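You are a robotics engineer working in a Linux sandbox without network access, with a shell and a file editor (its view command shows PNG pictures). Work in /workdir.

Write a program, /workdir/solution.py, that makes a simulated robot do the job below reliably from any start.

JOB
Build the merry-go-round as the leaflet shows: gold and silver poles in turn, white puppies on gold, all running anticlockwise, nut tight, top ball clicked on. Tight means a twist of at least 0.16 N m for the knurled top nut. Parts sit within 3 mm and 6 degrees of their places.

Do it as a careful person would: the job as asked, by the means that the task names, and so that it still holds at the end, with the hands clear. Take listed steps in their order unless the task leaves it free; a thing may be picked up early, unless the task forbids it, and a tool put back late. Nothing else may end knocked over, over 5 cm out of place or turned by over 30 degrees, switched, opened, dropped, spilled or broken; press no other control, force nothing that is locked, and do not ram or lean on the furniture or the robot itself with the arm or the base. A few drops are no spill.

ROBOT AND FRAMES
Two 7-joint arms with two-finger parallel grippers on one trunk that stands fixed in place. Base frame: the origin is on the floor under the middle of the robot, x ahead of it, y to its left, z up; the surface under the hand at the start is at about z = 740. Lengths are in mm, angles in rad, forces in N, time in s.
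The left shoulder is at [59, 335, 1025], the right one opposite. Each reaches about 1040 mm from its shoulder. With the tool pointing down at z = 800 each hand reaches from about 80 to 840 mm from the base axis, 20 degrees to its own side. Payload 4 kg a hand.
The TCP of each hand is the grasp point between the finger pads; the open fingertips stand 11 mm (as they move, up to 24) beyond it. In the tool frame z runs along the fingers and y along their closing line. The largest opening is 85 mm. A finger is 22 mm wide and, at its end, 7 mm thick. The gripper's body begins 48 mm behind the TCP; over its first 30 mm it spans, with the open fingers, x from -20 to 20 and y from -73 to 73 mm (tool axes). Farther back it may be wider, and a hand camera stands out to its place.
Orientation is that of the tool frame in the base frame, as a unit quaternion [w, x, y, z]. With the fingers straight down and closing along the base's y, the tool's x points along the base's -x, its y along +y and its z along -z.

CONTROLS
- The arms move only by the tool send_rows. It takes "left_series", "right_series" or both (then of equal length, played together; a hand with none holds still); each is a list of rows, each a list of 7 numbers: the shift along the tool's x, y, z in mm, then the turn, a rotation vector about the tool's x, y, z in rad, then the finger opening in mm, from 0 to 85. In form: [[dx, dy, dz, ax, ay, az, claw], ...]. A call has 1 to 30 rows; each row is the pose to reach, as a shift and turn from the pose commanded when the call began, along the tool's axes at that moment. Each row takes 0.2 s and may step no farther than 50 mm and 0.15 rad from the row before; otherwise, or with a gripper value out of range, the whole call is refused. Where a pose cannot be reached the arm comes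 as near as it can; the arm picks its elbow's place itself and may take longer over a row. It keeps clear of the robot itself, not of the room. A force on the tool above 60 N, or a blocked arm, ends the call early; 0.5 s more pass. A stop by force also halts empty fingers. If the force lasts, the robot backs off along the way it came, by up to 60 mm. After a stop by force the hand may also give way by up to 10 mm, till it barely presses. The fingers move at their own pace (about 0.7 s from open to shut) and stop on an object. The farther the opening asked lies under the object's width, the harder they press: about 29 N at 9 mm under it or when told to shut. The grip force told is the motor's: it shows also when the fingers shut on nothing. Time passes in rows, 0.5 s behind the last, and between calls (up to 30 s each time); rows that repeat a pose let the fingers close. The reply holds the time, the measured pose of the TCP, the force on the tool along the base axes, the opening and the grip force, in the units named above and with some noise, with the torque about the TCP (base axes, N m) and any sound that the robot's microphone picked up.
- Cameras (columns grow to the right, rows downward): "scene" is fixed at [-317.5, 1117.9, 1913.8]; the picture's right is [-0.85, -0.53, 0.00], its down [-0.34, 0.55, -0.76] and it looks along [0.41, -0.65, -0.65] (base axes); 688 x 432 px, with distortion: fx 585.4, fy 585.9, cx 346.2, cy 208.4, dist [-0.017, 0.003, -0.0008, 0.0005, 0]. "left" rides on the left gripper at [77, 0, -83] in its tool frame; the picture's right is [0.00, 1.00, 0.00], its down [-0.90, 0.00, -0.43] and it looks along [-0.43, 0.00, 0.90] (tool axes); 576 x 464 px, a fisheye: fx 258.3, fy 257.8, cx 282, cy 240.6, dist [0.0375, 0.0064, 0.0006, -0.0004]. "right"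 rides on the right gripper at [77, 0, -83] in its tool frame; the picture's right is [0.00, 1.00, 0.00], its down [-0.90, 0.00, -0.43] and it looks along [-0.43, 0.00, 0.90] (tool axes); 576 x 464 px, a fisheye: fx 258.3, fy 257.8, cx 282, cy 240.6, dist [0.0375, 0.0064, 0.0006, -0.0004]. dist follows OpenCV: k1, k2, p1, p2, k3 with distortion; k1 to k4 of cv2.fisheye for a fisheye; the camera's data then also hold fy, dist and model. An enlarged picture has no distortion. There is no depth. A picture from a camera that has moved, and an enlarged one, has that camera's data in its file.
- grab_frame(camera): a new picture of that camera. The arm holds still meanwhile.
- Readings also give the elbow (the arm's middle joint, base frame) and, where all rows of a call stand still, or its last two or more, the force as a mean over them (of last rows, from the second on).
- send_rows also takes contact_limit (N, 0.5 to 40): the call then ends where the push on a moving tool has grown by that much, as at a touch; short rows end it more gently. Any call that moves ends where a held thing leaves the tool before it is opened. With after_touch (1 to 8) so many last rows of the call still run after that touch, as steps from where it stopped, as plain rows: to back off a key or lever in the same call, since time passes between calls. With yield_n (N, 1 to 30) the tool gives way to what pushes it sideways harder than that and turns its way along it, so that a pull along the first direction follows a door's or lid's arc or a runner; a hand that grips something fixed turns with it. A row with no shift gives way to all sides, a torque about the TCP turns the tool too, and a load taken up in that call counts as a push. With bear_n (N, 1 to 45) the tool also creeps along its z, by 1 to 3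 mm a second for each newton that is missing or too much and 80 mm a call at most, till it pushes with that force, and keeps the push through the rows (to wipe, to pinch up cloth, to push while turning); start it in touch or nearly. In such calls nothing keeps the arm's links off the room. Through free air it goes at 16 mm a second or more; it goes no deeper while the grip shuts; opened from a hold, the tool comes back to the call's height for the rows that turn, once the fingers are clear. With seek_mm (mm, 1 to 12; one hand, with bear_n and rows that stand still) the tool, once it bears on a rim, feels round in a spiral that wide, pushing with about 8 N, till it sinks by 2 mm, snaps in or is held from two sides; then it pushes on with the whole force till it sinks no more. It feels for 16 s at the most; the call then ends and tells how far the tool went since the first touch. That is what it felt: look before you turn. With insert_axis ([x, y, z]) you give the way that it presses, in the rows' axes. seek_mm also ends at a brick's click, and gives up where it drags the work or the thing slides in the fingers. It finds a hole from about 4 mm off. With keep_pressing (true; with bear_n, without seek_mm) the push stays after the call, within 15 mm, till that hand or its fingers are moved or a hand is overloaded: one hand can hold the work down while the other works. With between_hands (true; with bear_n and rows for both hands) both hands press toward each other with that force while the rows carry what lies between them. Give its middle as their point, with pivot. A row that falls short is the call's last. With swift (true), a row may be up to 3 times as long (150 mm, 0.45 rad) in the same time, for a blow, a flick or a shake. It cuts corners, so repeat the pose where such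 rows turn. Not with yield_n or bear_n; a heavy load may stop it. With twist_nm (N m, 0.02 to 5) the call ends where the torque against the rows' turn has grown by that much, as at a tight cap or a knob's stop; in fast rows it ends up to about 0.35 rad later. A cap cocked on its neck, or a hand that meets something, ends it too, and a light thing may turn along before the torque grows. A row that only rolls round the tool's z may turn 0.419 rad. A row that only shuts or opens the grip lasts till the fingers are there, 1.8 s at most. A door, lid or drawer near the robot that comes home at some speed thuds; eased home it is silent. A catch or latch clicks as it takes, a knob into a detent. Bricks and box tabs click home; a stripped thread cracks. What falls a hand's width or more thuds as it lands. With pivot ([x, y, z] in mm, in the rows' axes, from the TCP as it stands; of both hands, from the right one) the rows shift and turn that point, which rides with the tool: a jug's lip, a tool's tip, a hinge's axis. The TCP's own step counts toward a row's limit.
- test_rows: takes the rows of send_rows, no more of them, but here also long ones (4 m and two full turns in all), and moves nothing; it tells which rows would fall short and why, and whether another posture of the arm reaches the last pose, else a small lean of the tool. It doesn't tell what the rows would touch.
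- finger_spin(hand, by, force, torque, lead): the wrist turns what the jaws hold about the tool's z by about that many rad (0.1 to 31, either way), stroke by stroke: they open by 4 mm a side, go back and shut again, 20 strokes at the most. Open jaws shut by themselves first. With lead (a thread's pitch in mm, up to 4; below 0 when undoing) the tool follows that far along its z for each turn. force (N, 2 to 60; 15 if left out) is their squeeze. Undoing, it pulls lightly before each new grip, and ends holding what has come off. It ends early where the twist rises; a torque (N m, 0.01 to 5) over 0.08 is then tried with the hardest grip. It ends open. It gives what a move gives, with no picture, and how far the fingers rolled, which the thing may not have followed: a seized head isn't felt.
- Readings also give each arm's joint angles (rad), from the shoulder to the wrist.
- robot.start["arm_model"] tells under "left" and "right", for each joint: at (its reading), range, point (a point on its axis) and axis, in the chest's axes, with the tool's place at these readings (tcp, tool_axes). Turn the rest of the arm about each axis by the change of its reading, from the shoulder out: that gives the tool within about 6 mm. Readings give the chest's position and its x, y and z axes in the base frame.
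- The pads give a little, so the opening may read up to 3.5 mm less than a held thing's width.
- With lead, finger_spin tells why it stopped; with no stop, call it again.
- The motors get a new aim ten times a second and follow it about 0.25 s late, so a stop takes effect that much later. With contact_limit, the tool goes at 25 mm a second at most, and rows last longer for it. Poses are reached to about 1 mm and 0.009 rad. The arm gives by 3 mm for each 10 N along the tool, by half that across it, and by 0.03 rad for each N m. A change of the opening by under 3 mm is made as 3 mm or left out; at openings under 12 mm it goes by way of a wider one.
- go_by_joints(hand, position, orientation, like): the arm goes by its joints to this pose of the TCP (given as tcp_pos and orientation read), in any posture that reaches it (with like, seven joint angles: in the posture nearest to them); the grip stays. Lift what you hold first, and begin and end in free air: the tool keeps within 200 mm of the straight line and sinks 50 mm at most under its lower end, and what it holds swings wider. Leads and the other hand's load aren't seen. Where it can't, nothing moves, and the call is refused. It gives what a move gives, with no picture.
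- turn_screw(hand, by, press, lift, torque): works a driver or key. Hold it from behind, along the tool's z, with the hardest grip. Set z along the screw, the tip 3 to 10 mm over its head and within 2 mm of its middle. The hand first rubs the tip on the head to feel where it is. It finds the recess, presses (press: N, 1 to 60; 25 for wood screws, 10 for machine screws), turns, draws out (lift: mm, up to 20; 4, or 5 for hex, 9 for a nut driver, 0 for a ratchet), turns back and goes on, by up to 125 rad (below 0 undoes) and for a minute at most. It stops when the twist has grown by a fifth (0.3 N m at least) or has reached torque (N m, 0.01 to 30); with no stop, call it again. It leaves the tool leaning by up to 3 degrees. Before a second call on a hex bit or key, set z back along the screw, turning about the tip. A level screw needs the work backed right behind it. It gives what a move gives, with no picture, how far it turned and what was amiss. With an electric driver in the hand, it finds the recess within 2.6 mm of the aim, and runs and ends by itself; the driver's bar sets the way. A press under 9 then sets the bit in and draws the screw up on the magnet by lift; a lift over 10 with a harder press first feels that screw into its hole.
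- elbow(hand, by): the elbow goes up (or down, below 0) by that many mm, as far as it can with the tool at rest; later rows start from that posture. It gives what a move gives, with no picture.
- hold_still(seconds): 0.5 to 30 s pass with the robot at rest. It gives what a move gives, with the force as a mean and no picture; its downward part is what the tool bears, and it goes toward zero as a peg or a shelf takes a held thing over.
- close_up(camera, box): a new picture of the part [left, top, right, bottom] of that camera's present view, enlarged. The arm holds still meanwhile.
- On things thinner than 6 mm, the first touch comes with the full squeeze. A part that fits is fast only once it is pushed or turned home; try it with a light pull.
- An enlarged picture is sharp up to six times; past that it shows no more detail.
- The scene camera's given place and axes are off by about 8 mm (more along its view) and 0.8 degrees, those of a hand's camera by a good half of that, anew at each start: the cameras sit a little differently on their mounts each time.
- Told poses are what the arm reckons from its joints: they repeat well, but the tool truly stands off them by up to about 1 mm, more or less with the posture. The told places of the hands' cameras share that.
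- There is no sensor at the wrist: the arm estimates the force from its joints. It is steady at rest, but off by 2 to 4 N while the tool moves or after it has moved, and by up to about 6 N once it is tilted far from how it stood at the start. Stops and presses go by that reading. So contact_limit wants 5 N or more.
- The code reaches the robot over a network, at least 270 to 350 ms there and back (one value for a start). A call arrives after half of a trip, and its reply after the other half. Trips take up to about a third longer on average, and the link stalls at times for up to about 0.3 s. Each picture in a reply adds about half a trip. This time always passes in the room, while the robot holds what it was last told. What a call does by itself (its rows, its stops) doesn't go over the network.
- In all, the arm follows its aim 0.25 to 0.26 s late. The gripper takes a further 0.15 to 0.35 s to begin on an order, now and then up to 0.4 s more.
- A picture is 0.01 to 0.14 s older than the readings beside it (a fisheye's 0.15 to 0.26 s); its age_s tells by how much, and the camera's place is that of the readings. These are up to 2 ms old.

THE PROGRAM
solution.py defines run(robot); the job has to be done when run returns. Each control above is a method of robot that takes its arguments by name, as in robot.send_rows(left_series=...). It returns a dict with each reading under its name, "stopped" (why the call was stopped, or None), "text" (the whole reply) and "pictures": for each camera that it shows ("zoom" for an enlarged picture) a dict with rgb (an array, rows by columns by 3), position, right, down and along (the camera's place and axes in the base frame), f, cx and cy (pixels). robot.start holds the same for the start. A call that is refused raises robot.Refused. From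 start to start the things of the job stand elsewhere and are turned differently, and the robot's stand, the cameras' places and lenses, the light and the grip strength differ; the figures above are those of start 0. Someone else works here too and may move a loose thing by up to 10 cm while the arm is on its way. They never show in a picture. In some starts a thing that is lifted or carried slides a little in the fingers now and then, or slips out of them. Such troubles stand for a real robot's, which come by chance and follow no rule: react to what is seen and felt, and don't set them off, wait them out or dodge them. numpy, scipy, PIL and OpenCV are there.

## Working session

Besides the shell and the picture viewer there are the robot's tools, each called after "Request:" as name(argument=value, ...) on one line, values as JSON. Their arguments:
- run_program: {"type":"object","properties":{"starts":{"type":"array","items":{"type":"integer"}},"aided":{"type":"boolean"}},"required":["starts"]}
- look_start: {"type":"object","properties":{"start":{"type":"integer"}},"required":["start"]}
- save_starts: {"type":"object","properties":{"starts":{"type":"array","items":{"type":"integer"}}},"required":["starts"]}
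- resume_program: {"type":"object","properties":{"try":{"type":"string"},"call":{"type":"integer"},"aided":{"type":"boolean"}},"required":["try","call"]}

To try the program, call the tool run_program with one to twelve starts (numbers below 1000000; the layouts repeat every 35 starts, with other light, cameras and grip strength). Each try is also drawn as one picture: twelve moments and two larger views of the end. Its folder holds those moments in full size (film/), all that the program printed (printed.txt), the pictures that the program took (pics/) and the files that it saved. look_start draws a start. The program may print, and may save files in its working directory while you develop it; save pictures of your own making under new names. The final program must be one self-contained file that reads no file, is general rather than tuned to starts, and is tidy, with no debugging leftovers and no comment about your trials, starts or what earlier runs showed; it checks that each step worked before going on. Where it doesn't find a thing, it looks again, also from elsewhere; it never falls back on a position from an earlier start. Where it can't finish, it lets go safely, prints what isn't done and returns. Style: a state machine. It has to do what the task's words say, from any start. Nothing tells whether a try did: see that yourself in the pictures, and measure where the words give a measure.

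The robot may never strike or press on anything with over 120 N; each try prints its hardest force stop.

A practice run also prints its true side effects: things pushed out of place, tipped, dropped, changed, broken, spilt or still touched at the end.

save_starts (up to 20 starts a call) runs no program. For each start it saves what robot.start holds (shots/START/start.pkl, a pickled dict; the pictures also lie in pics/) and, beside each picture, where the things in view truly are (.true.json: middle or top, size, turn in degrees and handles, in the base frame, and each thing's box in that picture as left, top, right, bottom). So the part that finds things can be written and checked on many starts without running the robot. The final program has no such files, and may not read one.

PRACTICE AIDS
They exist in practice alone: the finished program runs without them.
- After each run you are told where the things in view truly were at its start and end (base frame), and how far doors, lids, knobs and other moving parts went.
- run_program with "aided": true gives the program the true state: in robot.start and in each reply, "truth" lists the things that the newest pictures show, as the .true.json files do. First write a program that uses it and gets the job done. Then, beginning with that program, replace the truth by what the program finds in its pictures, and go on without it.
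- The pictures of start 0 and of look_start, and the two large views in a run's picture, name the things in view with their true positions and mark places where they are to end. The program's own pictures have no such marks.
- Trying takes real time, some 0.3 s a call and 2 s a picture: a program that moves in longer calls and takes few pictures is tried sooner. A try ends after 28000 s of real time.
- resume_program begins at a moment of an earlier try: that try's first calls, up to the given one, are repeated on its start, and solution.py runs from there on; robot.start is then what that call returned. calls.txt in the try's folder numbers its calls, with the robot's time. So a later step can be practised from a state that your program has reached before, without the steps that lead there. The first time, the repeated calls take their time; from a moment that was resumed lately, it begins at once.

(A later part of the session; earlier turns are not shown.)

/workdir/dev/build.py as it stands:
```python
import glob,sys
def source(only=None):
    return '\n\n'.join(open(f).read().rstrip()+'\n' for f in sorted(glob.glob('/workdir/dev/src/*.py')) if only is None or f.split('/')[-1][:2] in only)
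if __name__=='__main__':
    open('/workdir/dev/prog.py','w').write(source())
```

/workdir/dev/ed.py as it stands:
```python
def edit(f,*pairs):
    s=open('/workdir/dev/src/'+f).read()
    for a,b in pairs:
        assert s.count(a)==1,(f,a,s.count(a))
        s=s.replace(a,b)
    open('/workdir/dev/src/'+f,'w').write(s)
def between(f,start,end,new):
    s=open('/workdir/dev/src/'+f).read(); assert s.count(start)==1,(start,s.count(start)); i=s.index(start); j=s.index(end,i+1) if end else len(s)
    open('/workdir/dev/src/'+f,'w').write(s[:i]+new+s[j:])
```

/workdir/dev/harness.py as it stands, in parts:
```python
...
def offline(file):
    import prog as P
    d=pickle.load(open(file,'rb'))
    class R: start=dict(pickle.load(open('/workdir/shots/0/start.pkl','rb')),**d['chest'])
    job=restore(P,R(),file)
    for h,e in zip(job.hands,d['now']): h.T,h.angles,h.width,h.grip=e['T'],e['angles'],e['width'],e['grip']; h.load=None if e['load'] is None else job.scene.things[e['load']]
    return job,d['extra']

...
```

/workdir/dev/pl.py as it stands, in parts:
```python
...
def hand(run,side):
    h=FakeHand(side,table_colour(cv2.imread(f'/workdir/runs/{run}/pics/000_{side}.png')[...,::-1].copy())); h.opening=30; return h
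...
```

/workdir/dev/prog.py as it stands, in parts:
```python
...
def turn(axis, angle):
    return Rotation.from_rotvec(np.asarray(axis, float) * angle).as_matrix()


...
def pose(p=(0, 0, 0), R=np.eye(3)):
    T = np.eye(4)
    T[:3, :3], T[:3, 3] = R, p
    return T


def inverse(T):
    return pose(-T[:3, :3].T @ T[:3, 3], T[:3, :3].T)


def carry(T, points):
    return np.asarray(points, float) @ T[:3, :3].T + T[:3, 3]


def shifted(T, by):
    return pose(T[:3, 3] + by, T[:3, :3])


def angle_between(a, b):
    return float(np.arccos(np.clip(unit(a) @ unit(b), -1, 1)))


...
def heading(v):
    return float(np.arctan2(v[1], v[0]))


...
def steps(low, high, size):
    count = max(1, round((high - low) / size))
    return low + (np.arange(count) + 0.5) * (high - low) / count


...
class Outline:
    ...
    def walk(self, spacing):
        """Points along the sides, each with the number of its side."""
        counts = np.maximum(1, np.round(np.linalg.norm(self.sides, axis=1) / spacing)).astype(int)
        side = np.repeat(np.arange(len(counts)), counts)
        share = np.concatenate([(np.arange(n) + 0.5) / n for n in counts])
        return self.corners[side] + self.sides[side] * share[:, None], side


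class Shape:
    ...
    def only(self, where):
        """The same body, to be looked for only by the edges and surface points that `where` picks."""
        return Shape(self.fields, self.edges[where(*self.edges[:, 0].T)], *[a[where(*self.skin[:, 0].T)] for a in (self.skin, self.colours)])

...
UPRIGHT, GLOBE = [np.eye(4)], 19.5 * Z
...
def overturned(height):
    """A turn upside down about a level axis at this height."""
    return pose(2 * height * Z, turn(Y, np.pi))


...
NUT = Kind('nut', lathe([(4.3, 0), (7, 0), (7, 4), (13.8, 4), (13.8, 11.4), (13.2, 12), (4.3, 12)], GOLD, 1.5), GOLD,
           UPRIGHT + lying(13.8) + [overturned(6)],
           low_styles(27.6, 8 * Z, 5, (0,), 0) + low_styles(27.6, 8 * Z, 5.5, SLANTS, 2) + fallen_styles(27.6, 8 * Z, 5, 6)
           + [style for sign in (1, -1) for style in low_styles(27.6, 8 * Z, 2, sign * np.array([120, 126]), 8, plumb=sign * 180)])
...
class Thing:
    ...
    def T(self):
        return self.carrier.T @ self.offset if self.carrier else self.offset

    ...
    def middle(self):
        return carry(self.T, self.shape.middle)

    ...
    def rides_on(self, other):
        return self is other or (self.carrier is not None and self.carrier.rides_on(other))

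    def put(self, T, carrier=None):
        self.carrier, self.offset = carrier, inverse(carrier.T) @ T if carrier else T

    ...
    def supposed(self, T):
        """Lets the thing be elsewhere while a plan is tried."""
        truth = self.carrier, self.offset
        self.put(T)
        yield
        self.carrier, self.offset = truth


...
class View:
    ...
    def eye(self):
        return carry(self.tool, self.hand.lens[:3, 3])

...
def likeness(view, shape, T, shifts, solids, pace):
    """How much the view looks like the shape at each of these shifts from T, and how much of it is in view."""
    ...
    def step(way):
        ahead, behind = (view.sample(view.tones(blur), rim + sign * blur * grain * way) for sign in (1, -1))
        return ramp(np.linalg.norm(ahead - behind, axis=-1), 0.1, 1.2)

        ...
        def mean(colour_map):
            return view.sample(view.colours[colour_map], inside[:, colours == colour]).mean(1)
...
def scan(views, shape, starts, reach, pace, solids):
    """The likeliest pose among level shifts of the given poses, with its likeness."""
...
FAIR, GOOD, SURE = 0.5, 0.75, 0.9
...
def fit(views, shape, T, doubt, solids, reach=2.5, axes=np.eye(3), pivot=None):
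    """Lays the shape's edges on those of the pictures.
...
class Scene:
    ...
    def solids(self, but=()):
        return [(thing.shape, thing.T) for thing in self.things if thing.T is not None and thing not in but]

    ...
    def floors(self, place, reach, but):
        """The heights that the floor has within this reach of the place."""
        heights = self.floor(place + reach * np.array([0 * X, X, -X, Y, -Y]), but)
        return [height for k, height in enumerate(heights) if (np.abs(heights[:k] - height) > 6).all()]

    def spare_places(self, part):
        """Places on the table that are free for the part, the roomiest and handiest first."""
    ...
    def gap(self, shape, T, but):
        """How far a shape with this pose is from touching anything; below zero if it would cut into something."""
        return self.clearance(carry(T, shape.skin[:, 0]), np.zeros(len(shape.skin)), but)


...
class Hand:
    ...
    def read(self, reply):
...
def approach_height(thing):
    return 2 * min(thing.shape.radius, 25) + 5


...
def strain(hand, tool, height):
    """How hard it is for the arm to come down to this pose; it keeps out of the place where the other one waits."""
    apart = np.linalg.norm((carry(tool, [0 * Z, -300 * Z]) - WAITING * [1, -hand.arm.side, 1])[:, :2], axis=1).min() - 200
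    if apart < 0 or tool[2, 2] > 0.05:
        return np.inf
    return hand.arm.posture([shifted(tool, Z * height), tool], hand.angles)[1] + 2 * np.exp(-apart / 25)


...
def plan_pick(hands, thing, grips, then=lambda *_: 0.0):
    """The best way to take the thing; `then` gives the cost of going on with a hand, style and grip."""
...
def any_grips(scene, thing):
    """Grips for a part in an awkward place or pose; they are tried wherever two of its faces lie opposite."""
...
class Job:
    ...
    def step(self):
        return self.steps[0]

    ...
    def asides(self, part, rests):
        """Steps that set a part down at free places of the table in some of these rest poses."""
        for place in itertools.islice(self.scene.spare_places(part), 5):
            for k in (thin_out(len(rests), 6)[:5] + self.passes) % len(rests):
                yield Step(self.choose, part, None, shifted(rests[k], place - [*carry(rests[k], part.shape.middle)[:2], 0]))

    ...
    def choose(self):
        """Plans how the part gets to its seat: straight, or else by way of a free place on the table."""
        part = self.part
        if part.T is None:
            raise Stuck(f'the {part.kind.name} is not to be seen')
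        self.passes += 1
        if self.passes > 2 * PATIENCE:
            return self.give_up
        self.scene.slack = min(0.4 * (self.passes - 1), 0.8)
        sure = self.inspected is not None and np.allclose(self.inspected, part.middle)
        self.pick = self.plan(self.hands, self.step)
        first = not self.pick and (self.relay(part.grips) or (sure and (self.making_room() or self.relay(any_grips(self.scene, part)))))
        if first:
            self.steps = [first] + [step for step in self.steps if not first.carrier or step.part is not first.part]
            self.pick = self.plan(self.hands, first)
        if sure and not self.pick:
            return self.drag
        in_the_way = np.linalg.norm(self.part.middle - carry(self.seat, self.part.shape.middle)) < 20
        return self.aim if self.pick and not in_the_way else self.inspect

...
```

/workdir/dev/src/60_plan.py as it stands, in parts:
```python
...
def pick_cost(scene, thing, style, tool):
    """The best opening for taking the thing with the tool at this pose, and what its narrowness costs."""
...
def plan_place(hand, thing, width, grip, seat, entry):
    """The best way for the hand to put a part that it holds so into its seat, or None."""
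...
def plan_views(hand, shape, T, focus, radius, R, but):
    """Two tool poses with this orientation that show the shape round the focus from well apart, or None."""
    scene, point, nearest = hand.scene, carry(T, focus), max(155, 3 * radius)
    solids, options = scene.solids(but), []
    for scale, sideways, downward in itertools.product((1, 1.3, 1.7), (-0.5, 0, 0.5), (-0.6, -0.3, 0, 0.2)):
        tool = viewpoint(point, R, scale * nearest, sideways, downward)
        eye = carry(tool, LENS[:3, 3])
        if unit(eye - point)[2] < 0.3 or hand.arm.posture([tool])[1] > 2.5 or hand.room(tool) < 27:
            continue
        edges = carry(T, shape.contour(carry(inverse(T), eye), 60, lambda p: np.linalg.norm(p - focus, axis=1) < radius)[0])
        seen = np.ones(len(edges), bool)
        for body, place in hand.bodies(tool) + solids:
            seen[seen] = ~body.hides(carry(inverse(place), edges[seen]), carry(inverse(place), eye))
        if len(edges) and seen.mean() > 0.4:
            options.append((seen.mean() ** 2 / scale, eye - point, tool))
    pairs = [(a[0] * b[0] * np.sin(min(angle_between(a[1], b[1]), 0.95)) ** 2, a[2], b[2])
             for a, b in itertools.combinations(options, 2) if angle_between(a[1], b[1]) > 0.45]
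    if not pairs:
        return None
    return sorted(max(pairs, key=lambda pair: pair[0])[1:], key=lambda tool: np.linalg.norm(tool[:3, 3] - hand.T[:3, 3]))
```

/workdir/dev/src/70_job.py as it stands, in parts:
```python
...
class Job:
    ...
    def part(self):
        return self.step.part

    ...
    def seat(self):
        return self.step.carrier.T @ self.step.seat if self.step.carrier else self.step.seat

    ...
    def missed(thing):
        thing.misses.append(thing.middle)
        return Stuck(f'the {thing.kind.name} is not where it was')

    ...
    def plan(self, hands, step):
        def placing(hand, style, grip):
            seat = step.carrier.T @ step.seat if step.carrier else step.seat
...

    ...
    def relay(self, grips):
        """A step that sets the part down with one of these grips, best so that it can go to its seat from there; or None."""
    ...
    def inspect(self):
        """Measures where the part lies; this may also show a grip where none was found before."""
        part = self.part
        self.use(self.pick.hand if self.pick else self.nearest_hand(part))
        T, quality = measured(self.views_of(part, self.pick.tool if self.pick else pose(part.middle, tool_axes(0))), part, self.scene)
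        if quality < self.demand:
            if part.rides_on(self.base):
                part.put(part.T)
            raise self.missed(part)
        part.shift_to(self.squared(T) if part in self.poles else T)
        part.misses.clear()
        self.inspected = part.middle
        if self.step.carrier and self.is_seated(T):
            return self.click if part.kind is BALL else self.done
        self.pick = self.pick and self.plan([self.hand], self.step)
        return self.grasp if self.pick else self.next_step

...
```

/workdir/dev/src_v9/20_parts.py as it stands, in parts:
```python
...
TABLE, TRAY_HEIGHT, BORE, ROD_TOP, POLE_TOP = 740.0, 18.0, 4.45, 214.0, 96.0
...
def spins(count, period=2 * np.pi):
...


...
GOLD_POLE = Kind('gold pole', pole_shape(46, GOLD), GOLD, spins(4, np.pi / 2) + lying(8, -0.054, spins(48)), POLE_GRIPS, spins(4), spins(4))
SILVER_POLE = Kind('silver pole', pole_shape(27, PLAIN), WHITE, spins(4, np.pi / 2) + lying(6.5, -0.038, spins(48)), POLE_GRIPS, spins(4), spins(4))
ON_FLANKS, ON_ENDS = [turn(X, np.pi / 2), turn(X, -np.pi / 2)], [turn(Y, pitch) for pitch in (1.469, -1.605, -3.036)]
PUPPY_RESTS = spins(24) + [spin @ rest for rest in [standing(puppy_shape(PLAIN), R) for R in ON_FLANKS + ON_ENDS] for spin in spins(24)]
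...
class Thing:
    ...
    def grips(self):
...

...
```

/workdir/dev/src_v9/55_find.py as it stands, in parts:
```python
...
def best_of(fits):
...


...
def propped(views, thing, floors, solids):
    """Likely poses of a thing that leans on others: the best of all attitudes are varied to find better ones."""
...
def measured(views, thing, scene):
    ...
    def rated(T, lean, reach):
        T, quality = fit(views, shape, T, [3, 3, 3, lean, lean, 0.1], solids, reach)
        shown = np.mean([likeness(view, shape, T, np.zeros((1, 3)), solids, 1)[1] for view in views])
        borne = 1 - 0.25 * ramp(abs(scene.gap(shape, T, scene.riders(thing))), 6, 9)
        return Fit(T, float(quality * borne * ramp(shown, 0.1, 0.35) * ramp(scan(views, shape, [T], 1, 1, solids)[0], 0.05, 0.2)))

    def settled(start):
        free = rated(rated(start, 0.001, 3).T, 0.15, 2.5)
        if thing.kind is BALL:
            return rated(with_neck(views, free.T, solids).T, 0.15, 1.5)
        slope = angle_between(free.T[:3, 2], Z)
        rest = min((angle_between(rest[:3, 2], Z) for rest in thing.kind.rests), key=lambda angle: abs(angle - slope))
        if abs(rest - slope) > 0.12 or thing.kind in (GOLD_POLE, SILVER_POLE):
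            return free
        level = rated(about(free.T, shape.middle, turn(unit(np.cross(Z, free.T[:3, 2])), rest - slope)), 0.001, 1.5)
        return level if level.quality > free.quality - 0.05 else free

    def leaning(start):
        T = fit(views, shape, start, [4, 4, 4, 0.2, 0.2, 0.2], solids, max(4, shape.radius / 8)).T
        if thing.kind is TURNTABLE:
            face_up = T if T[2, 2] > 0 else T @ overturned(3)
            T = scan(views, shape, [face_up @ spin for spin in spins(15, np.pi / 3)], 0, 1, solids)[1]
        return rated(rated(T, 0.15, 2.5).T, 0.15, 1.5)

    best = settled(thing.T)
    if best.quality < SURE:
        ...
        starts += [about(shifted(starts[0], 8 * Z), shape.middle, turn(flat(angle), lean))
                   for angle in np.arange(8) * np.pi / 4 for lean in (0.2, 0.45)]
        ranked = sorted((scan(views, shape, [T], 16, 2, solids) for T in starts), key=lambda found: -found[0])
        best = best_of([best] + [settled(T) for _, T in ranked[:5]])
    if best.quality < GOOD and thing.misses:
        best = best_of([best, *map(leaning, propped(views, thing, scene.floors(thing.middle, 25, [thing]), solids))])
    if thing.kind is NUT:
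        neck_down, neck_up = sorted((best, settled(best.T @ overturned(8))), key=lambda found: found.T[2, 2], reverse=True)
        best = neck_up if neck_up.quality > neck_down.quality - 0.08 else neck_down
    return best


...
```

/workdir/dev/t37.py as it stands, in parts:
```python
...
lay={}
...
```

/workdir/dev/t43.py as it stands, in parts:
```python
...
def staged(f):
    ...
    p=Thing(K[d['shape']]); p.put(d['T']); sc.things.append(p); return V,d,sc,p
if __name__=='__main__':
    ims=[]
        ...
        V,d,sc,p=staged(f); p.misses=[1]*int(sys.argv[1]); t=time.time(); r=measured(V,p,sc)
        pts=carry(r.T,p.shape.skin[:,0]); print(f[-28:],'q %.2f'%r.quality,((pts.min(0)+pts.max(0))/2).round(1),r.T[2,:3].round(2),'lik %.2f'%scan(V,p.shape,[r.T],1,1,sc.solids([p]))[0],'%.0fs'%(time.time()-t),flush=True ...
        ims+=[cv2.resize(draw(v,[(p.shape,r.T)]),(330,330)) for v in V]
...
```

```bash
cd /workdir/dev; cat > t45.py <<'E'
"""nut: neck up or down"""
from t43 import *
import re,glob
fs=[]
for r in sorted(glob.glob('/workdir/runs/0[34]*_*')):
    try: L=open(r+'/log.txt').read()
    except Exception: continue
    for m in re.finditer(r'inspect nut\n\s+meas#(\d+) q=([\d.]+) at \[([^\]]*)\]',L):
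        if float(m[2])>0.7 and float(m[3].split()[2])<800: fs.append(f'{r}/fits/{int(m[1]):03d}.pkl')
for f in fs[-34:]:
    try: V,d,sc,p=staged(f)
    except Exception as e: continue
    so=sc.solids([p]); T=d['found']; T=T if T[2,2]>0 else T@overturned(8)
    if T[2,2]<0.9: continue
    o=[]
    for S in (T,T@overturned(8)):
        r=fit(V,p.shape,S,[3,3,3,.001,.001,.1],so,2); o.append('q %.2f gap %.1f'%(r.quality,sc.gap(p.shape,r.T,[p])))
        bore=p.shape.only(lambda x,y,z:np.hypot(x,y)<7.5)
        o.append('bore %.2f'%fit(V,bore,r.T,[.05,.05,.05,.001,.001,.001],so,.5).quality)
    print(f[-24:],*o,flush=True)
E
python3 t45.py
```

```text
034_start21/fits/138.pkl q 0.96 gap 0.1 bore 0.84 q 0.59 gap 3.5 bore 0.12
034_start22/fits/142.pkl q 0.95 gap -1.1 bore 0.91 q 0.56 gap 1.8 bore 0.16
034_start23/fits/145.pkl q 0.99 gap -3.0 bore 1.00 q 0.61 gap -3.0 bore 0.15
034_start24/fits/136.pkl q 0.96 gap 0.2 bore 0.95 q 0.62 gap 1.8 bore 0.15
034_start25/fits/146.pkl q 0.97 gap -0.5 bore 0.92 q 0.62 gap 2.7 bore 0.15
034_start26/fits/137.pkl q 0.96 gap 0.4 bore 0.95 q 0.59 gap 3.6 bore 0.13
036_start28/fits/143.pkl q 0.94 gap -3.2 bore 0.90 q 0.59 gap -3.2 bore 0.13
036_start29/fits/133.pkl q 0.95 gap 0.0 bore 0.95 q 0.58 gap 3.1 bore 0.12
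036_start29/fits/136.pkl q 0.88 gap -0.1 bore 0.98 q 0.60 gap 2.7 bore 0.16
036_start30/fits/133.pkl q 0.98 gap 0.0 bore 0.95 q 0.63 gap 3.2 bore 0.15
036_start31/fits/129.pkl q 0.97 gap -0.7 bore 0.94 q 0.61 gap 2.4 bore 0.13
036_start32/fits/132.pkl q 0.98 gap -0.2 bore 0.95 q 0.62 gap 3.0 bore 0.14
036_start32/fits/135.pkl q 0.98 gap -0.3 bore 0.95 q 0.61 gap 3.0 bore 0.13
036_start33/fits/169.pkl q 0.94 gap 0.0 bore 0.93 q 0.58 gap 3.2 bore 0.17
036_start34/fits/132.pkl q 0.93 gap -0.2 bore 0.84 q 0.54 gap 3.2 bore 0.11
036_start54/fits/129.pkl q 0.94 gap -3.0 bore 0.88 q 0.60 gap -3.0 bore 0.15
036_start58/fits/135.pkl q 0.97 gap -3.0 bore 0.92 q 0.63 gap -3.0 bore 0.14
036_start62/fits/129.pkl q 0.96 gap 0.5 bore 0.97 q 0.60 gap 3.5 bore 0.18
037_start62/fits/002.pkl q 0.96 gap -0.2 bore 0.92 q 0.62 gap 3.0 bore 0.21
040_start62/fits/002.pkl q 0.97 gap 0.5 bore 0.92 q 0.64 gap 3.5 bore 0.22
040_start62/fits/093.pkl q 0.95 gap 0.4 bore 0.95 q 0.62 gap 3.6 bore 0.15
/041_start1/fits/174.pkl q 0.90 gap 0.0 bore 0.84 q 0.58 gap 3.2 bore 0.18
/041_start2/fits/145.pkl q 0.98 gap 0.3 bore 1.00 q 0.63 gap 3.5 bore 0.15
/041_start3/fits/131.pkl q 0.86 gap -0.3 bore 0.98 q 0.61 gap 2.6 bore 0.16
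/041_start4/fits/130.pkl q 0.97 gap -0.0 bore 0.97 q 0.61 gap 3.1 bore 0.14
/041_start5/fits/141.pkl q 0.97 gap 0.2 bore 0.92 q 0.60 gap 3.4 bore 0.13
044_start12/fits/168.pkl q 0.98 gap 0.0 bore 0.88 q 0.65 gap 3.5 bore 0.19
044_start12/fits/171.pkl q 0.97 gap -3.0 bore 0.78 q 0.84 gap 0.2 bore 0.65
044_start77/fits/153.pkl q 0.95 gap -0.2 bore 0.92 q 0.59 gap 3.0 bore 0.14
044_start77/fits/156.pkl q 0.95 gap -3.2 bore 0.74 q 0.87 gap 0.0 bore 0.73
044_start77/fits/177.pkl q 0.83 gap -3.9 bore 0.73 q 0.73 gap -0.7 bore 0.55
044_start77/fits/178.pkl q 0.93 gap -2.5 bore 0.74 q 0.88 gap 0.6 bore 0.78
044_start79/fits/131.pkl q 0.83 gap -0.7 bore 1.00 q 0.61 gap 2.2 bore 0.17
044_start79/fits/134.pkl q 0.94 gap -0.8 bore 0.97 q 0.60 gap 2.5 bore 0.19
```

```bash
cd /workdir/dev; python3 - <<'E'
from ed import *
edit('55_find.py',('neck_down.quality - 0.08','neck_down.quality - 0.17'),
('''        shown = np.mean([likeness(view, shape, T, np.zeros((1, 3)), solids, 1)[1] for view in views])
''','''        shown = np.prod([likeness(view, shape, T, np.zeros((1, 3)), solids, 1)[1] + 0.02 for view in views]) ** (1 / len(views))
'''))
E
python3 build.py; cat > t46.py <<'E'
"""propped search, stage by stage"""
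from t43 import *
def truth_off(d,p,T):
    th=d['truth']; th=th['things'] if isinstance(th,dict) else th; pts=carry(T,p.shape.skin[:,0]); m=(pts.min(0)+pts.max(0))/2
    key=p.kind.name.split()[-1]; c=[np.array(t['centre'])-m for t in th if key in t['name'] and 'holder' not in t['name'] and 'tray' not in t['name']]
    return np.round(min(c,key=np.linalg.norm),1) if c else None
if __name__=='__main__':
  for f in sys.argv[2:]:
    V,d,sc,p=staged('/workdir/runs/'+f.replace(':','/fits/')+'.pkl'); p.misses=[1]*int(sys.argv[1]); so=sc.solids([p]); t=time.time()
    fl=sc.floors(p.middle,25,[p]); C=propped(V,p,fl,so); print(f,'floors',fl,'%.0fs'%(time.time()-t))
    for T in C:
        F=fit(V,p.shape,T,[4,4,4,.2,.2,.2],so,max(4,p.shape.radius/8)); G=fit(V,p.shape,T,[3,3,3,.15,.15,.15],so,2.5)
        print('   lik %.2f'%scan(V,p.shape,[T],1,1,so)[0],truth_off(d,p,T),T[2,:3].round(2),'-> q %.2f'%F.quality,truth_off(d,p,F.T),'| q %.2f'%G.quality,truth_off(d,p,G.T),'lik %.2f'%scan(V,p.shape,[G.T],1,1,so)[0],flush=True)
E
(python3 t46.py 1 044_start79:067 044_start80:070 > /tmp/a.txt &  python3 t46.py 1 044_start80:075 044_start79:102 > /tmp/b.txt; wait); cat /tmp/a.txt /tmp/b.txt
```

```text
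044_start79:067 floors [np.float64(740.0), np.float64(778.3979821402669)] 57s
   lik 0.40 [ 13.1 -40.   11.5] [-0.97  0.02  0.24] -> q 0.51 [ 12.6 -39.6  14.9] | q 0.61 [ 13.1 -40.9  15.3] lik 0.62
   lik 0.44 [ 3.1 -9.9  5.1] [-0.71  0.61  0.35] -> q 0.37 [ 1.7 -3.6  1.1] | q 0.30 [ 3.9 -9.3  2.9] lik 0.42
   lik 0.45 [  3.2 -10.    4.7] [-0.61  0.71  0.35] -> q 0.49 [ 1.6 -4.1 -0.6] | q 0.36 [ 4.1 -9.6  3.9] lik 0.51
   lik 0.50 [ 11.1 -34.   14.9] [-0.92 -0.19  0.34] -> q 0.58 [ 11.  -34.5  13.2] | q 0.58 [ 11.  -34.3  13.2] lik 0.57
   lik 0.51 [ 11.1 -36.   15.2] [-0.94 -0.18  0.31] -> q 0.44 [ 12.4 -35.5  12.6] | q 0.57 [ 11.1 -34.6  13.2] lik 0.58
   lik 0.57 [ 11.  -36.   14.1] [-0.94 -0.09  0.32] -> q 0.54 [ 11.4 -35.8  13.6] | q 0.54 [ 11.  -34.7  13.2] lik 0.57
   lik 0.50 [ 11.1 -32.   11.5] [-0.95 -0.09  0.29] -> q 0.54 [ 10.8 -34.1  12.9] | q 0.54 [ 10.  -31.6  12.1] lik 0.53
044_start80:070 floors [np.float64(758.1609455438612), np.float64(775.5877359204693)] 67s
   lik 0.82 [-14.2   3.3   7.8] [ 0.86  0.47 -0.2 ] -> q 0.21 [-12.5   2.5   2. ] | q 0.43 [-13.3   5.7   7.5] lik 0.85
   lik 1.07 [-14.2   1.4   9. ] [ 0.86  0.48 -0.15] -> q 0.57 [-12.3   1.    6.8] | q 0.40 [-13.2   0.9   6.3] lik 1.11
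   lik 1.01 [-26.2   9.5   0.2] [-0.8   0.59 -0.09] -> q 0.56 [-23.5   4.1  -6.6] | q 0.39 [-26.3   7.6  -4.9] lik 0.83
   lik 0.93 [-34.2   9.5  -0.1] [-0.96 -0.29  0.01] -> q 0.35 [-30.2   5.2  -8.1] | q 0.26 [-33.5   5.6  -6. ] lik 0.91
   lik 1.17 [-26.2   9.5  -1. ] [-1.   -0.04 -0.05] -> q 0.58 [-23.5   4.   -6.6] | q 0.45 [-26.6   8.2  -1.6] lik 1.03
   lik 0.95 [-24.3   9.6   4.7] [0.92 0.37 0.11] -> q 0.44 [-25.1   4.3  -6.9] | q 0.69 [-26.6   3.8   2. ] lik 1.12
   lik 0.99 [-28.2   5.4  -2.9] [-0.98 -0.21 -0.06] -> q 0.57 [-23.6   4.   -6.6] | q 0.47 [-26.9   4.7  -7.3] lik 1.06
044_start80:075 floors [np.float64(758.1609455438612), np.float64(775.2575251459562)] 64s
   lik 1.47 [-4.8 -1.3 10. ] [ 0.98 -0.17  0.09] -> q 0.84 [-2.8  0.1  9.3] | q 0.84 [-2.9  0.1  9.6] lik 1.53
   lik 1.59 [-2.7  2.7  9.5] [ 0.97 -0.25  0.07] -> q 0.85 [-2.4  0.4  8.1] | q 0.85 [-2.3  1.2  8.5] lik 1.61
   lik 1.39 [-2.7  2.7  9.9] [ 1.   -0.05  0.03] -> q 0.85 [-2.6  0.1  8.7] | q 0.84 [-2.6  0.8  9.4] lik 1.57
   lik 1.47 [-2.8 -3.4  8.4] [ 0.92 -0.28  0.26] -> q 0.79 [-2.9 -1.2  7.7] | q 0.91 [-3.1 -1.6  8. ] lik 1.58
   lik 1.25 [-6.8 -9.4  9.5] [ 0.98 -0.14  0.15] -> q 0.84 [-3.4 -3.2  8.9] | q 0.57 [-4.8 -8.2  9.5] lik 1.44
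   lik 1.52 [-2.8 -9.5  4.2] [ 0.93 -0.14  0.34] -> q 0.59 [-2.6 -5.6  3.9] | q 0.59 [-2.9 -7.3  4. ] lik 1.45
   lik 1.31 [-2.8 -5.4  5.6] [ 0.89 -0.37  0.26] -> q 0.81 [-2.1 -1.8  5.4] | q 0.61 [-2.8 -4.1  5.4] lik 1.48
044_start79:102 floors [np.float64(740.0), np.float64(758.0685234246814)] 77s
   lik 0.44 [-2.  -0.3 -0.9] [ 0.09  0.16 -0.98] -> q 0.52 [-1.8  0.4  0.8] | q 0.54 [-1.8  0.4  0.7] lik 0.40
   lik 0.42 [-2.  -0.9 -2.3] [ 0.19  0.09 -0.98] -> q 0.52 [-1.7 -0.3 -0.7] | q 0.52 [-1.4 -0.3 -1.3] lik 0.44
   lik 0.39 [-6.9 -7.2 -2.6] [ 0.63 -0.7  -0.34] -> q 0.41 [-6.3 -7.   1.1] | q 0.39 [-5.8 -7.5 -0.9] lik 0.41
   lik 0.45 [-6.6 -5.2 -0.3] [ 0.69 -0.62 -0.38] -> q 0.43 [-6.8 -6.5  1.8] | q 0.39 [-7.  -6.7  1.6] lik 0.37
   lik 0.40 [-4.4 -5.2  2.4] [ 0.63 -0.6  -0.49] -> q 0.43 [-4.5 -4.6  4.1] | q 0.43 [-4.5 -4.7  3.8] lik 0.36
   lik 0.40 [-1.7 -1.1 -3.3] [ 0.21  0.03 -0.98] -> q 0.59 [-1.3 -0.7 -1.6] | q 0.55 [-1.1 -0.8 -1.9] lik 0.50
   lik 0.34 [-4.1 -4.8 -0. ] [ 0.56 -0.66 -0.5 ] -> q 0.31 [-5.4 -3.3  0.5] | q 0.38 [-4.5 -5.4  0.7] lik 0.38
```

```bash
cd /workdir/dev; python3 - <<'E'
from ed import *
edit('55_find.py',('''            T = scan(views, shape, [face_up @ spin for spin in spins(15, np.pi / 3)], 0, 1, solids)[1]
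''','''            T = scan(views, shape, [face_up @ spin for spin in spins(15, np.pi / 3)], 0, 1, solids)[1]
        for alike in POLE_LOOKALIKES if thing.kind in POLES else ():
            T = best_of(fit(views, shape, T @ other, [1, 1, 1, 0.03, 0.03, 0.03], solids, 1.5) for other in alike).T
'''),('thing.kind in (GOLD_POLE, SILVER_POLE):','thing.kind in POLES:'))
edit('20_parts.py',('''ON_FLANKS, ON_ENDS =''','''POLES = GOLD_POLE, SILVER_POLE
POLE_LOOKALIKES = [spins(4, np.pi / 2), [pose(slide * Z) @ flip for slide in range(-42, 43, 3) for flip in (np.eye(4), overturned(POLE_TOP / 2))]]
ON_FLANKS, ON_ENDS ='''))
edit('60_plan.py',('''    solids, options = scene.solids(but), []
''','''    solids, options = scene.solids(but), []
    fallen_pole = T[:3, 2] * (shape.half[2] > 5 * shape.half[0] and T[2, 2] < 0.8)
'''),('options.append((seen.mean() ** 2 / scale, eye - point, tool))','options.append((seen.mean() ** 2 / scale, eye - point - fallen_pole * (fallen_pole @ (eye - point)), tool))'),
('''from well apart, or None."""''','''from well apart, or None.

    For a fallen pole, only the angle round its axis counts.
    """'''))
E
python3 build.py; R=/workdir/runs; (python3 t43.py 1 $R/044_start79/fits/067.pkl $R/044_start79/fits/068.pkl > /tmp/a.txt; cp m1.png m2.png ) & (sleep 5; python3 t43.py 1 $R/044_start80/fits/070.pkl $R/044_start80/fits/075.pkl $R/044_start12/fits/044.pkl > /tmp/b.txt); wait; cat /tmp/a.txt /tmp/b.txt; grep -h -E "meas#(67|68) " $R/044_start79/log.txt; grep -h -E "meas#(70|75) " $R/044_start80/log.txt;  grep -h -E "meas#(44) " $R/044_start12/log.txt
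```

```text
uns/044_start79/fits/067.pkl q 0.91 [ 354.8 -156.   755.3] [ 0.94 -0.1  -0.32] lik 0.93 94s
uns/044_start79/fits/068.pkl q 0.78 [ 351.9 -103.1  807.7] [-0.42 -0.64  0.65] lik 0.37 113s
uns/044_start80/fits/070.pkl q 0.93 [ 497.8 -257.1  772.1] [-0.97  0.04  0.24] lik 1.38 122s
uns/044_start80/fits/075.pkl q 0.85 [ 512.3 -278.9  767. ] [ 0.96 -0.27  0.06] lik 1.42 118s
uns/044_start12/fits/044.pkl q 0.88 [ 421.2 -328.5  755.8] [ 0.05 -0.96 -0.27] lik 1.04 91s
   meas#67 q=0.51 at [ 343.7 -114.2  745.4] d=[-1.7 11.2 -0.1] rot=[  5.5   4.8 175.9] lean=95.4 true-[ 11.9 -48.5  12.4]
   meas#68 q=0.85 at [ 339.9 -117.3  822. ] d=[-5.5  8.1 76.4] rot=[-22.2  77.8 -72.7] lean=48.2 true-[-27.5  65.6   5.7]
   meas#70 q=0.66 at [ 499.7 -256.8  760.9] d=[-2.2  0.2 -2. ] rot=[ -0.   -4.6 179.2] lean=92.6 true-[-1.6 -1.5 10.2]
   meas#75 q=0.80 at [ 513.1 -279.6  763.8] d=[ 8.7 18.4  1. ] rot=[ -8.4 -11.1  -5.1] lean=85.9 true-[-3.5  0.3 12. ]
   meas#44 q=0.56 at [ 415.5 -318.5  745.3] d=[ -9.3  -6.6 -18.2] rot=[ 1.2 -0.4  9.8] lean=94.3 true-[  5.3 -10.6   9.6]
```

```bash
cd /workdir/dev; python3 - <<'E'
from ed import *
edit('70_job.py',('''            if part.rides_on(self.base):
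                part.put(part.T)
            raise self.missed(part)
''','''            part.put(T if quality > FAIR else part.T, None if part.rides_on(self.base) else part.carrier)
            raise self.missed(part)
'''))
E
python3 build.py; cat > t47.py <<'E'
"""all normal plans per layout, and the overturned nut"""
from t37 import *
for n in map(int,sys.argv[1:]):
    if n not in lay: print(n,'none'); continue
    t=time.time(); job,_=harness.offline(lay[n]); job.steps=job.all_steps; out=[]; rng=np.random.default_rng(n)
    while job.steps:
        s=job.step
        if s.state==job.choose and s.part.T is not None:
            if s.part.kind is NUT and n%6==0:
                with s.part.supposed(shifted(overturned(6),next(job.scene.spare_places(s.part)))):
                    a=job.relay(s.part.grips); out.append(('overturned',a and a.seat[2,:3].round(1).tolist()))
                    if a:
                        with s.part.supposed(a.seat): out.append(bool(job.plan(job.hands,s)))
            p=job.plan(job.hands,s)
            if not p: out.append((s.part.kind.name,'relay' if job.relay(s.part.grips) else 'NONE'))
            T=s.carrier.T@s.seat; s.part.put(pose(T[:3,3],turn(Z,rng.uniform(0,1))) if s.part is job.turntable else T,s.carrier)
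        job.steps.pop(0)
    print(n,out,'%.0fs'%(time.time()-t),flush=True)
E
(timeout 560 python3 t47.py $(seq 0 2 34) > /tmp/a.txt 2>&1 & timeout 560 python3 t47.py $(seq 1 2 34) > /tmp/b.txt 2>&1; wait); cat /tmp/a.txt /tmp/b.txt
```

```text
0 [('bearing ring', 'relay'), ('brown puppy', 'relay'), ('overturned', [-1.0, 0.0, 0.0]), True, ('top ball', 'relay')] 87s
2 [('bearing ring', 'NONE')] 68s
4 [] 20s
6 [('bearing ring', 'relay'), ('overturned', [-1.0, 0.0, 0.0]), True] 49s
8 [('bearing ring', 'relay'), ('top ball', 'relay')] 50s
10 [('top ball', 'relay')] 71s
12 [('bearing ring', 'relay'), ('overturned', [-1.0, 0.0, 0.0]), True, ('top ball', 'relay')] 93s
14 [] 24s
16 [('bearing ring', 'relay'), ('brown puppy', 'relay'), ('top ball', 'relay')] 95s
1 [] 20s
3 [('bearing ring', 'NONE')] 73s
5 [('bearing ring', 'NONE')] 65s
7 [('bearing ring', 'relay')] 31s
9 [('bearing ring', 'NONE'), ('top ball', 'relay')] 47s
11 [('bearing ring', 'NONE')] 65s
13 [('bearing ring', 'relay'), ('brown puppy', 'relay')] 59s
15 [] 20s
17 [] 20s
19 [('top ball', 'relay')] 52s
21 [('bearing ring', 'relay'), ('brown puppy', 'relay')] 61s
```

```bash
cd /workdir/dev; cat > t48.py <<'E'
"""choose on the ring, once it has been inspected"""
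from t37 import *
for n in map(int,sys.argv[1:]):
    t=time.time(); job,_=harness.offline(lay[n]); job.steps=job.all_steps; out=[]
    for k in range(4):
        ring=job.part; job.inspected=ring.middle; s=job.choose(); st=job.step
        out.append((s.__name__,st.part.kind.name,'seat' if st.carrier else 'aside'))
        if st.carrier: break
        st.part.put(st.seat); job.steps.pop(0)
    print(n,out,'%.0fs'%(time.time()-t),flush=True)
E
(timeout 500 python3 t48.py 2 5 11 > /tmp/a.txt 2>&1 & timeout 500 python3 t48.py 3 9 > /tmp/b.txt 2>&1; wait); cat /tmp/a.txt /tmp/b.txt
```

```text
2 [('aim', 'bearing ring', 'aside'), ('aim', 'bearing ring', 'seat')] 81s
5 [('aim', 'bearing ring', 'aside'), ('aim', 'bearing ring', 'seat')] 89s
11 [('aim', 'bearing ring', 'aside'), ('aim', 'bearing ring', 'seat')] 87s
3 [('aim', 'bearing ring', 'aside'), ('aim', 'bearing ring', 'seat')] 86s
9 [('aim', 'spacer', 'aside'), ('aim', 'bearing ring', 'aside'), ('aim', 'bearing ring', 'seat')] 57s
```

```bash
cd /workdir/runs; for r in 041_start2 041_start3 041_start5; do echo $r; grep -v -E "truth leans|FLIPPED" $r/log.txt | sed -n 8,42p | grep -E "^\[|meas|pick|!!" | cut -c1-170 | head -24; done; cd ../dev; python3 - <<'E'
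from t37 import *
for n in (2,3):
    job,_=harness.offline(lay[n]); job.steps=job.all_steps; p=job.part
    print(lay[n],p.middle.round(1),[(t.kind.name,(t.middle-p.middle).round()) for t in job.scene.things if t.T is not None and np.linalg.norm(t.middle-p.middle)<100], bool(plan_pick(job.hands,p,p.grips)))
E
```

```text
041_start2
[74 t=148 real=211] next_step bearing ring
[74 t=148 real=211] choose bearing ring
[74 t=148 real=250] aim bearing ring
[74 t=148 real=250] inspect bearing ring
   meas#1 q=0.93 at [ 369.4 -304.1  761.9] d=[ 0.3 -1.  -1. ] rot=[-0. -0. -1.] lean=0.0 true-[-0.4  0.1  0.1]
[81 t=187 real=277] grasp bearing ring
   pick left tilt 20 yaw -46 open 50 cost 7.26
[88 t=199 real=287] insert bearing ring
[95 t=214 real=303] release bearing ring
[97 t=217 real=306] next_step bearing ring
[97 t=217 real=306] choose bearing ring
[97 t=217 real=307] aim bearing ring
[104 t=229 real=318] inspect bearing ring
   meas#5 q=0.94 at [460.4 498.8 744.3] d=[ 0.4 -1.2 -0.2] rot=[-1.5 -0.4 -0.3] lean=1.6 true-[ 0.6 -0.8  0.7]
[111 t=242 real=332] grasp bearing ring
   pick left tilt 37 yaw 120 open 50 cost -0.73
[118 t=256 real=342] insert bearing ring
[128 t=285 real=370] release bearing ring
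[130 t=290 real=373] check bearing ring
[131 t=290 real=374] done bearing ring
[131 t=290 real=374] next_step turntable
[131 t=290 real=374] choose turntable
[131 t=290 real=375] aim turntable
[137 t=297 real=380] inspect turntable
041_start3
[74 t=161 real=253] next_step bearing ring
[74 t=161 real=253] choose bearing ring
[74 t=161 real=322] inspect bearing ring
   meas#1 q=0.98 at [ 320.4 -353.7  761.7] d=[ 0.4 -0.9 -1. ] rot=[ 0.5 -0.1 -0.8] lean=0.5 true-[-1.4 -0.3  0.3]
[83 t=208 real=349] next_step bearing ring
[83 t=208 real=349] choose bearing ring
[83 t=208 real=430] inspect bearing ring
   meas#2 q=0.93 at [ 320.  -353.6  761.7] d=[-0.4  0.1 -0. ] rot=[-0.5  0.1 -0. ] lean=0.0 true-[-1.  -0.4  0.3]
[91 t=248 real=453] next_step bearing ring
[91 t=248 real=453] choose bearing ring
[91 t=248 real=456] aim bearing ring
[98 t=268 real=468] inspect bearing ring
   meas#4 q=1.00 at [ 319.5 -353.9  761.6] d=[-0.5 -0.3 -0.1] rot=[0.  0.  0.2] lean=0.0 true-[-0.5 -0.1  0.4]
[104 t=276 real=475] grasp bearing ring
   pick right tilt 45 yaw 74 open 42 cost 5.32
[111 t=289 real=485] insert bearing ring
[120 t=310 real=508] release bearing ring
[122 t=315 real=512] check bearing ring
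[123 t=315 real=513] done bearing ring
[123 t=315 real=513] next_step turntable
[123 t=315 real=513] choose turntable
[123 t=315 real=515] aim turntable
[132 t=331 real=527] inspect turntable
   meas#10 q=0.86 at [493.  160.2 771.2] d=[-1.2 -1.5 -0.4] rot=[-0. -0. -0.] lean=0.0 true-[-0.  -0.2  0.8]
041_start5
[74 t=147 real=215] next_step bearing ring
[74 t=147 real=215] choose bearing ring
[74 t=147 real=251] aim bearing ring
[74 t=147 real=252] inspect bearing ring
   meas#1 q=0.98 at [ 369.6 -304.1  763. ] d=[ 0.2 -0.3 -0.1] rot=[-0. -0.  0.] lean=0.0 true-[-0.6  0.1 -1. ]
[81 t=186 real=277] next_step bearing ring
[81 t=186 real=277] choose bearing ring
[81 t=186 real=349] inspect bearing ring
   meas#2 q=0.98 at [ 369.3 -304.2  762. ] d=[-0.3 -0.1 -0.9] rot=[ 0.   0.  -1.3] lean=0.0 true-[-0.3  0.2 -0. ]
[92 t=238 real=379] next_step bearing ring
[92 t=238 real=379] choose bearing ring
[92 t=238 real=381] aim bearing ring
[98 t=250 real=390] inspect bearing ring
   meas#4 q=0.96 at [ 369.1 -304.   762.4] d=[-0.1  0.1  0.4] rot=[ 0.   0.  -0.8] lean=0.0 true-[-0.1  0.  -0.4]
[105 t=264 real=402] grasp bearing ring
   pick right tilt 45 yaw 73 open 46 cost 4.43
[113 t=280 real=414] insert bearing ring
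[122 t=302 real=438] release bearing ring
[124 t=307 real=442] check bearing ring
[125 t=307 real=443] done bearing ring
[125 t=307 real=443] next_step turntable
[125 t=307 real=443] choose turntable
[125 t=307 real=445] aim turntable
[133 t=326 real=457] inspect turntable
/workdir/runs/041_start2/ck_74.pkl [ 369.2 -303.1  762.9] [('bearing ring', array([0., 0., 0.])), ('spacer', array([-0., 46., 12.])), ('gold pole', array([ 55., -42.,  43.])), ('gold pole', array([55., -4., 43.])), ('silver pole', array([54., 72., 43.])), ('silver pole', array([55., 34., 43.]))] True
/workdir/runs/041_start3/ck_74.pkl [ 320.  -352.8  762.7] [('bearing ring', array([0., 0., 0.])), ('spacer', array([ 0., 47., 12.])), ('gold pole', array([ 54., -42.,  44.])), ('gold pole', array([54., -4., 44.])), ('silver pole', array([54., 34., 44.]))] True
```

```bash
cd /workdir/dev; python3 - <<'E'
from ed import *
edit('70_job.py',('''        self.scene.slack = min(0.4 * (self.passes - 1), 0.8)
        sure = self.inspected is not None and np.allclose(self.inspected, part.middle)
''','''        sure = self.inspected is not None and np.allclose(self.inspected, part.middle)
        self.scene.slack = min(0.4 * (self.passes - 1 + sure), 0.8)
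'''))
E
python3 build.py; sed -i 's/ring=job.part; job.inspected=ring.middle;/ring=job.part; job.inspected=ring.middle; job.passes=max(job.passes,1);/' t48.py; (timeout 300 python3 t48.py 2 5 11 > /tmp/a.txt 2>&1 & timeout 300 python3 t48.py 3 9 > /tmp/b.txt 2>&1; wait); cat /tmp/a.txt /tmp/b.txt; cp prog.py ../solution.py; cp prog.py solution_v9.py; python3 -c "
import ast,sys
t=ast.parse(open('prog.py').read())
names={n.id for n in ast.walk(t) if isinstance(n,ast.Name) and isinstance(n.ctx,ast.Load)}|{n.attr for n in ast.walk(t) if isinstance(n,ast.Attribute)}
defs=[n.name for n in ast.walk(t) if isinstance(n,(ast.FunctionDef,ast.ClassDef))]+[x.id for n in t.body if isinstance(n,ast.Assign) for g in n.targets for x in ast.walk(g) if isinstance(x,ast.Name)]
print([d for d in defs if d not in names])"
```

```text
2 [('aim', 'bearing ring', 'aside'), ('aim', 'bearing ring', 'seat')] 91s
5 [('aim', 'bearing ring', 'aside'), ('aim', 'bearing ring', 'seat')] 103s
11 [('aim', 'bearing ring', 'aside'), ('aim', 'bearing ring', 'seat')] 90s
3 [('aim', 'bearing ring', 'aside'), ('aim', 'bearing ring', 'seat')] 97s
9 [('aim', 'spacer', 'aside'), ('aim', 'bearing ring', 'aside'), ('aim', 'bearing ring', 'seat')] 66s
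['__init__', '__init__', '__init__', '__init__', '__init__', '__init__', '__init__', '__init__', '__init__']
```

```bash
cd /workdir/dev; diff <(sed -n '/^RING = /,/^TURNTABLE/p' src_v6/20_parts.py) <(sed -n '/^RING = /,/^TURNTABLE/p' src/20_parts.py); diff <(sed -n '/^def crowding/,/^def distrust/p' src_v7/60_plan.py) <(sed -n '/^def crowding/,/^def distrust/p' src/60_plan.py); python3 - <<'E'
from t37 import *
job,_=harness.offline(lay[3]); job.steps=job.all_steps; p=job.part
for T in (p.T,pose([320.,-353.6,757.2])):
  p.put(T)
  for sl in (0,0.4,0.8):
    job.scene.slack=sl; pk=job.plan(job.hands,job.step); print(sl,pk and (pk.hand.side,pk.cost,round(np.degrees(angle_between(pk.tool[:3,2],-Z))),pk.opening))
for st in p.grips[:8]:
    tools=[p.T@s@inverse(st.grip) for s in p.kind.sides]
    print(round(np.degrees(angle_between(tools[0][:3,2],-Z))),'picks',sum(np.isfinite(pick_cost(job.scene,p,st,t)[0]) for t in tools),'place',[bool(plan_place(h,p,36,st.grip,job.seat,job.step.entry)) for h in job.hands])
E
```

```text
42c42
<     apart = np.linalg.norm((carry(tool, -300 * Z) - WAITING * [1, -hand.arm.side, 1])[:2]) - 200
---
>     apart = np.linalg.norm((carry(tool, [0 * Z, -300 * Z]) - WAITING * [1, -hand.arm.side, 1])[:, :2], axis=1).min() - 200
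48,124c48
< def cheapest(options, cost_of):
<     """The best of options that each start with a lower bound of their cost; cost_of gives the rest of it."""
<     best = (np.inf, None, None)
<     for bound, *option in sorted(options, key=lambda option: option[0]):
<         if bound >= best[0] - 0.2 or not np.isfinite(bound):
<             break
<         cost, detail = cost_of(*option)
<         if bound + cost < best[0]:
<             best = (bound + cost, option, detail)
<     return best
< 
< 
< Place = namedtuple('Place', 'seat opening cost')
< 
< 
< def plan_place(hand, thing, width, grip, seat, entry):
<     """The best way for the hand to put a part that it holds so into its seat, or None."""
<     options = []
<     for turned in (seat @ spin for spin in thing.kind.seatings):
<         tool = turned @ inverse(grip)
<         options.append((strain(hand, tool, entry + HOVER + 15), turned, tool))
<     cost, option, opening = cheapest(options, lambda *poses: place_cost(hand.scene, thing, width, *poses, entry, 1.2 * bool(hand.load)))
<     return Place(option[0], opening, cost) if option else None
< 
< 
< def plan_pick(hands, thing, grips, then=lambda *_: 0.0):
<     """The best way to take the thing; `then` gives the cost of going on with a hand, style and grip."""
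<     options = []
<     for hand, style, flip, side in itertools.product(hands, grips, thing.kind.flips, thing.kind.sides):
<         tool = thing.T @ flip @ side @ inverse(style.grip)
<         if tool[2, 2] < -0.45:
<             reach = -hand.arm.side * tool[1, 3] / 250
<             options.append((style.cost + reach + 3 * abs(tool[2, 1]) + strain(hand, tool, approach_height(thing)), hand, style, flip, side, tool))
<     onward = {}
< 
<     def cost_of(hand, style, flip, side, tool):
<         key = hand, id(style), id(side) if len(thing.kind.seatings) < len(thing.kind.sides) else None
<         if key not in onward:
<             onward[key] = then(hand, style, style.grip @ inverse(side))
<         if not np.isfinite(onward[key]):
<             return np.inf, None
<         cost, opening = pick_cost(hand.scene, thing, style, tool)
<         return cost + onward[key], opening
< 
<     cost, option, opening = cheapest(options, cost_of)
<     if not option:
<         return None
<     hand, style, flip, side, tool = option
<     return Pick(hand, style, flip, style.grip @ inverse(side), tool, opening, cost)
< 
< 
< def viewpoint(point, R, distance, sideways, downward):
<     """The tool pose at which the camera sees the point in a given part of its picture."""
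<     sight = R @ LENS[:3, :3] @ unit([np.tan(sideways), np.tan(downward), 1])
<     return pose(point - distance * sight - R @ LENS[:3, 3], R)
< 
< 
< def plan_views(hand, shape, T, focus, radius, R, but):
<     """Two tool poses with this orientation that show the shape round the focus from well apart, or None."""
<     scene, point, nearest = hand.scene, carry(T, focus), max(155, 3 * radius)
<     solids, options = scene.solids(but), []
<     for scale, sideways, downward in itertools.product((1, 1.3, 1.7), (-0.5, 0, 0.5), (-0.6, -0.3, 0, 0.2)):
<         tool = viewpoint(point, R, scale * nearest, sideways, downward)
<         eye = carry(tool, LENS[:3, 3])
<         if unit(eye - point)[2] < 0.3 or hand.arm.posture([tool])[1] > 2.5 or hand.room(tool) < 27:
<             continue
<         edges = carry(T, shape.contour(carry(inverse(T), eye), 60, lambda p: np.linalg.norm(p - focus, axis=1) < radius)[0])
<         seen = np.ones(len(edges), bool)
<         for body, place in hand.bodies(tool) + solids:
<             seen[seen] = ~body.hides(carry(inverse(place), edges[seen]), carry(inverse(place), eye))
<         if len(edges) and seen.mean() > 0.4:
<             options.append((seen.mean() ** 2 / scale, eye - point, tool))
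<     pairs = [(a[0] * b[0] * np.sin(min(angle_between(a[1], b[1]), 0.95)) ** 2, a[2], b[2])
<              for a, b in itertools.combinations(options, 2) if angle_between(a[1], b[1]) > 0.45]
<     if not pairs:
<         return None
<     return sorted(max(pairs, key=lambda pair: pair[0])[1:], key=lambda tool: np.linalg.norm(tool[:3, 3] - hand.T[:3, 3]))
---
> def distrust(thing, tool):
0 None
0.4 None
0.8 None
0 None
0.4 None
0.8 None
35 picks 5 place [True, True]
39 picks 5 place [True, True]
0 picks 8 place [False, False]
20 picks 4 place [False, False]
20 picks 4 place [False, False]
45 picks 5 place [False, False]
45 picks 5 place [True, True]
45 picks 0 place [False, False]
```

```bash
cd /workdir/dev; python3 - <<'E'
from t37 import *
for n in (3,2):
  job,_=harness.offline(lay[n]); job.steps=job.all_steps; p=job.part
  print(n,p.middle.round(1))
  for k,st in enumerate(p.grips[:8]):
    for s in p.kind.sides:
        t=p.T@s@inverse(st.grip); c,o=pick_cost(job.scene,p,st,t)
        if np.isfinite(c):
            ss=[strain(h,t,approach_height(p)) for h in job.hands]
            if np.isfinite(ss).any(): print('  style',k,'tilt',round(np.degrees(angle_between(t[:3,2],-Z))),'yaw',round(np.degrees(heading(t[:3,1]))-90),'cost %.1f'%c,o,np.round(ss,1))
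  t=time.time(); print('relay',job.relay(p.grips),time.time()-t)
  for a in job.asides(p,UPRIGHT):
    with p.supposed(a.seat): on=job.plan(job.hands,job.step)
    print('   aside',a.seat[:3,3],bool(on),bool(job.plan(job.hands,a)))
  g=any_grips(job.scene,p); a=job.relay(g); pk=job.plan(job.hands,a); print('any',len(g),pk.hand.side,np.degrees(angle_between(pk.tool[:3,2],-Z)),pk.style.width,pk.style.point,pk.opening,pk.cost,a.seat.round(1))
E
```

```text
3 [ 320.  -352.8  762.7]
  style 2 tilt 0 yaw 30 cost 1.5 50 [inf 2.5]
  style 2 tilt 0 yaw -210 cost 1.7 50 [inf 2.3]
  style 2 tilt 0 yaw -150 cost 1.5 50 [inf 2.1]
  style 2 tilt 0 yaw -30 cost 1.7 50 [inf 2.1]
relay None 46.861456632614136
   aside [420. 400. 740.] True False
   aside [500. 400. 740.] True False
   aside [340. 400. 740.] True False
   aside [580. 400. 740.] True False
   aside [460. 460. 740.] True False
any 60 right 55.403844307190134 36.0 [0.    0.    7.875] 50.0 7.490187058549775 [[  1.   0.   0. 500.]
 [  0.   1.   0. 400.]
 [  0.   0.   1. 740.]
 [  0.   0.   0.   1.]]
2 [ 369.2 -303.1  762.9]
  style 2 tilt 0 yaw 30 cost 1.8 50 [inf 1.4]
  style 2 tilt 0 yaw -210 cost 1.6 50 [inf 1.5]
  style 2 tilt 0 yaw -150 cost 1.8 50 [inf 1.2]
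  style 2 tilt 0 yaw -30 cost 1.6 50 [inf  1.]
relay None 41.16672158241272
   aside [420. 440. 740.] True False
   aside [500. 440. 740.] True False
   aside [580. 440. 740.] True False
   aside [360. 480. 740.] True False
   aside [460. 500. 740.] True False
any 60 right 49.330157257687105 36.0 [0.    0.    7.875] 50.0 8.891402183005685 [[  1.   0.   0. 500.]
 [  0.   1.   0. 440.]
 [  0.   0.   1. 740.]
 [  0.   0.   0.   1.]]
```

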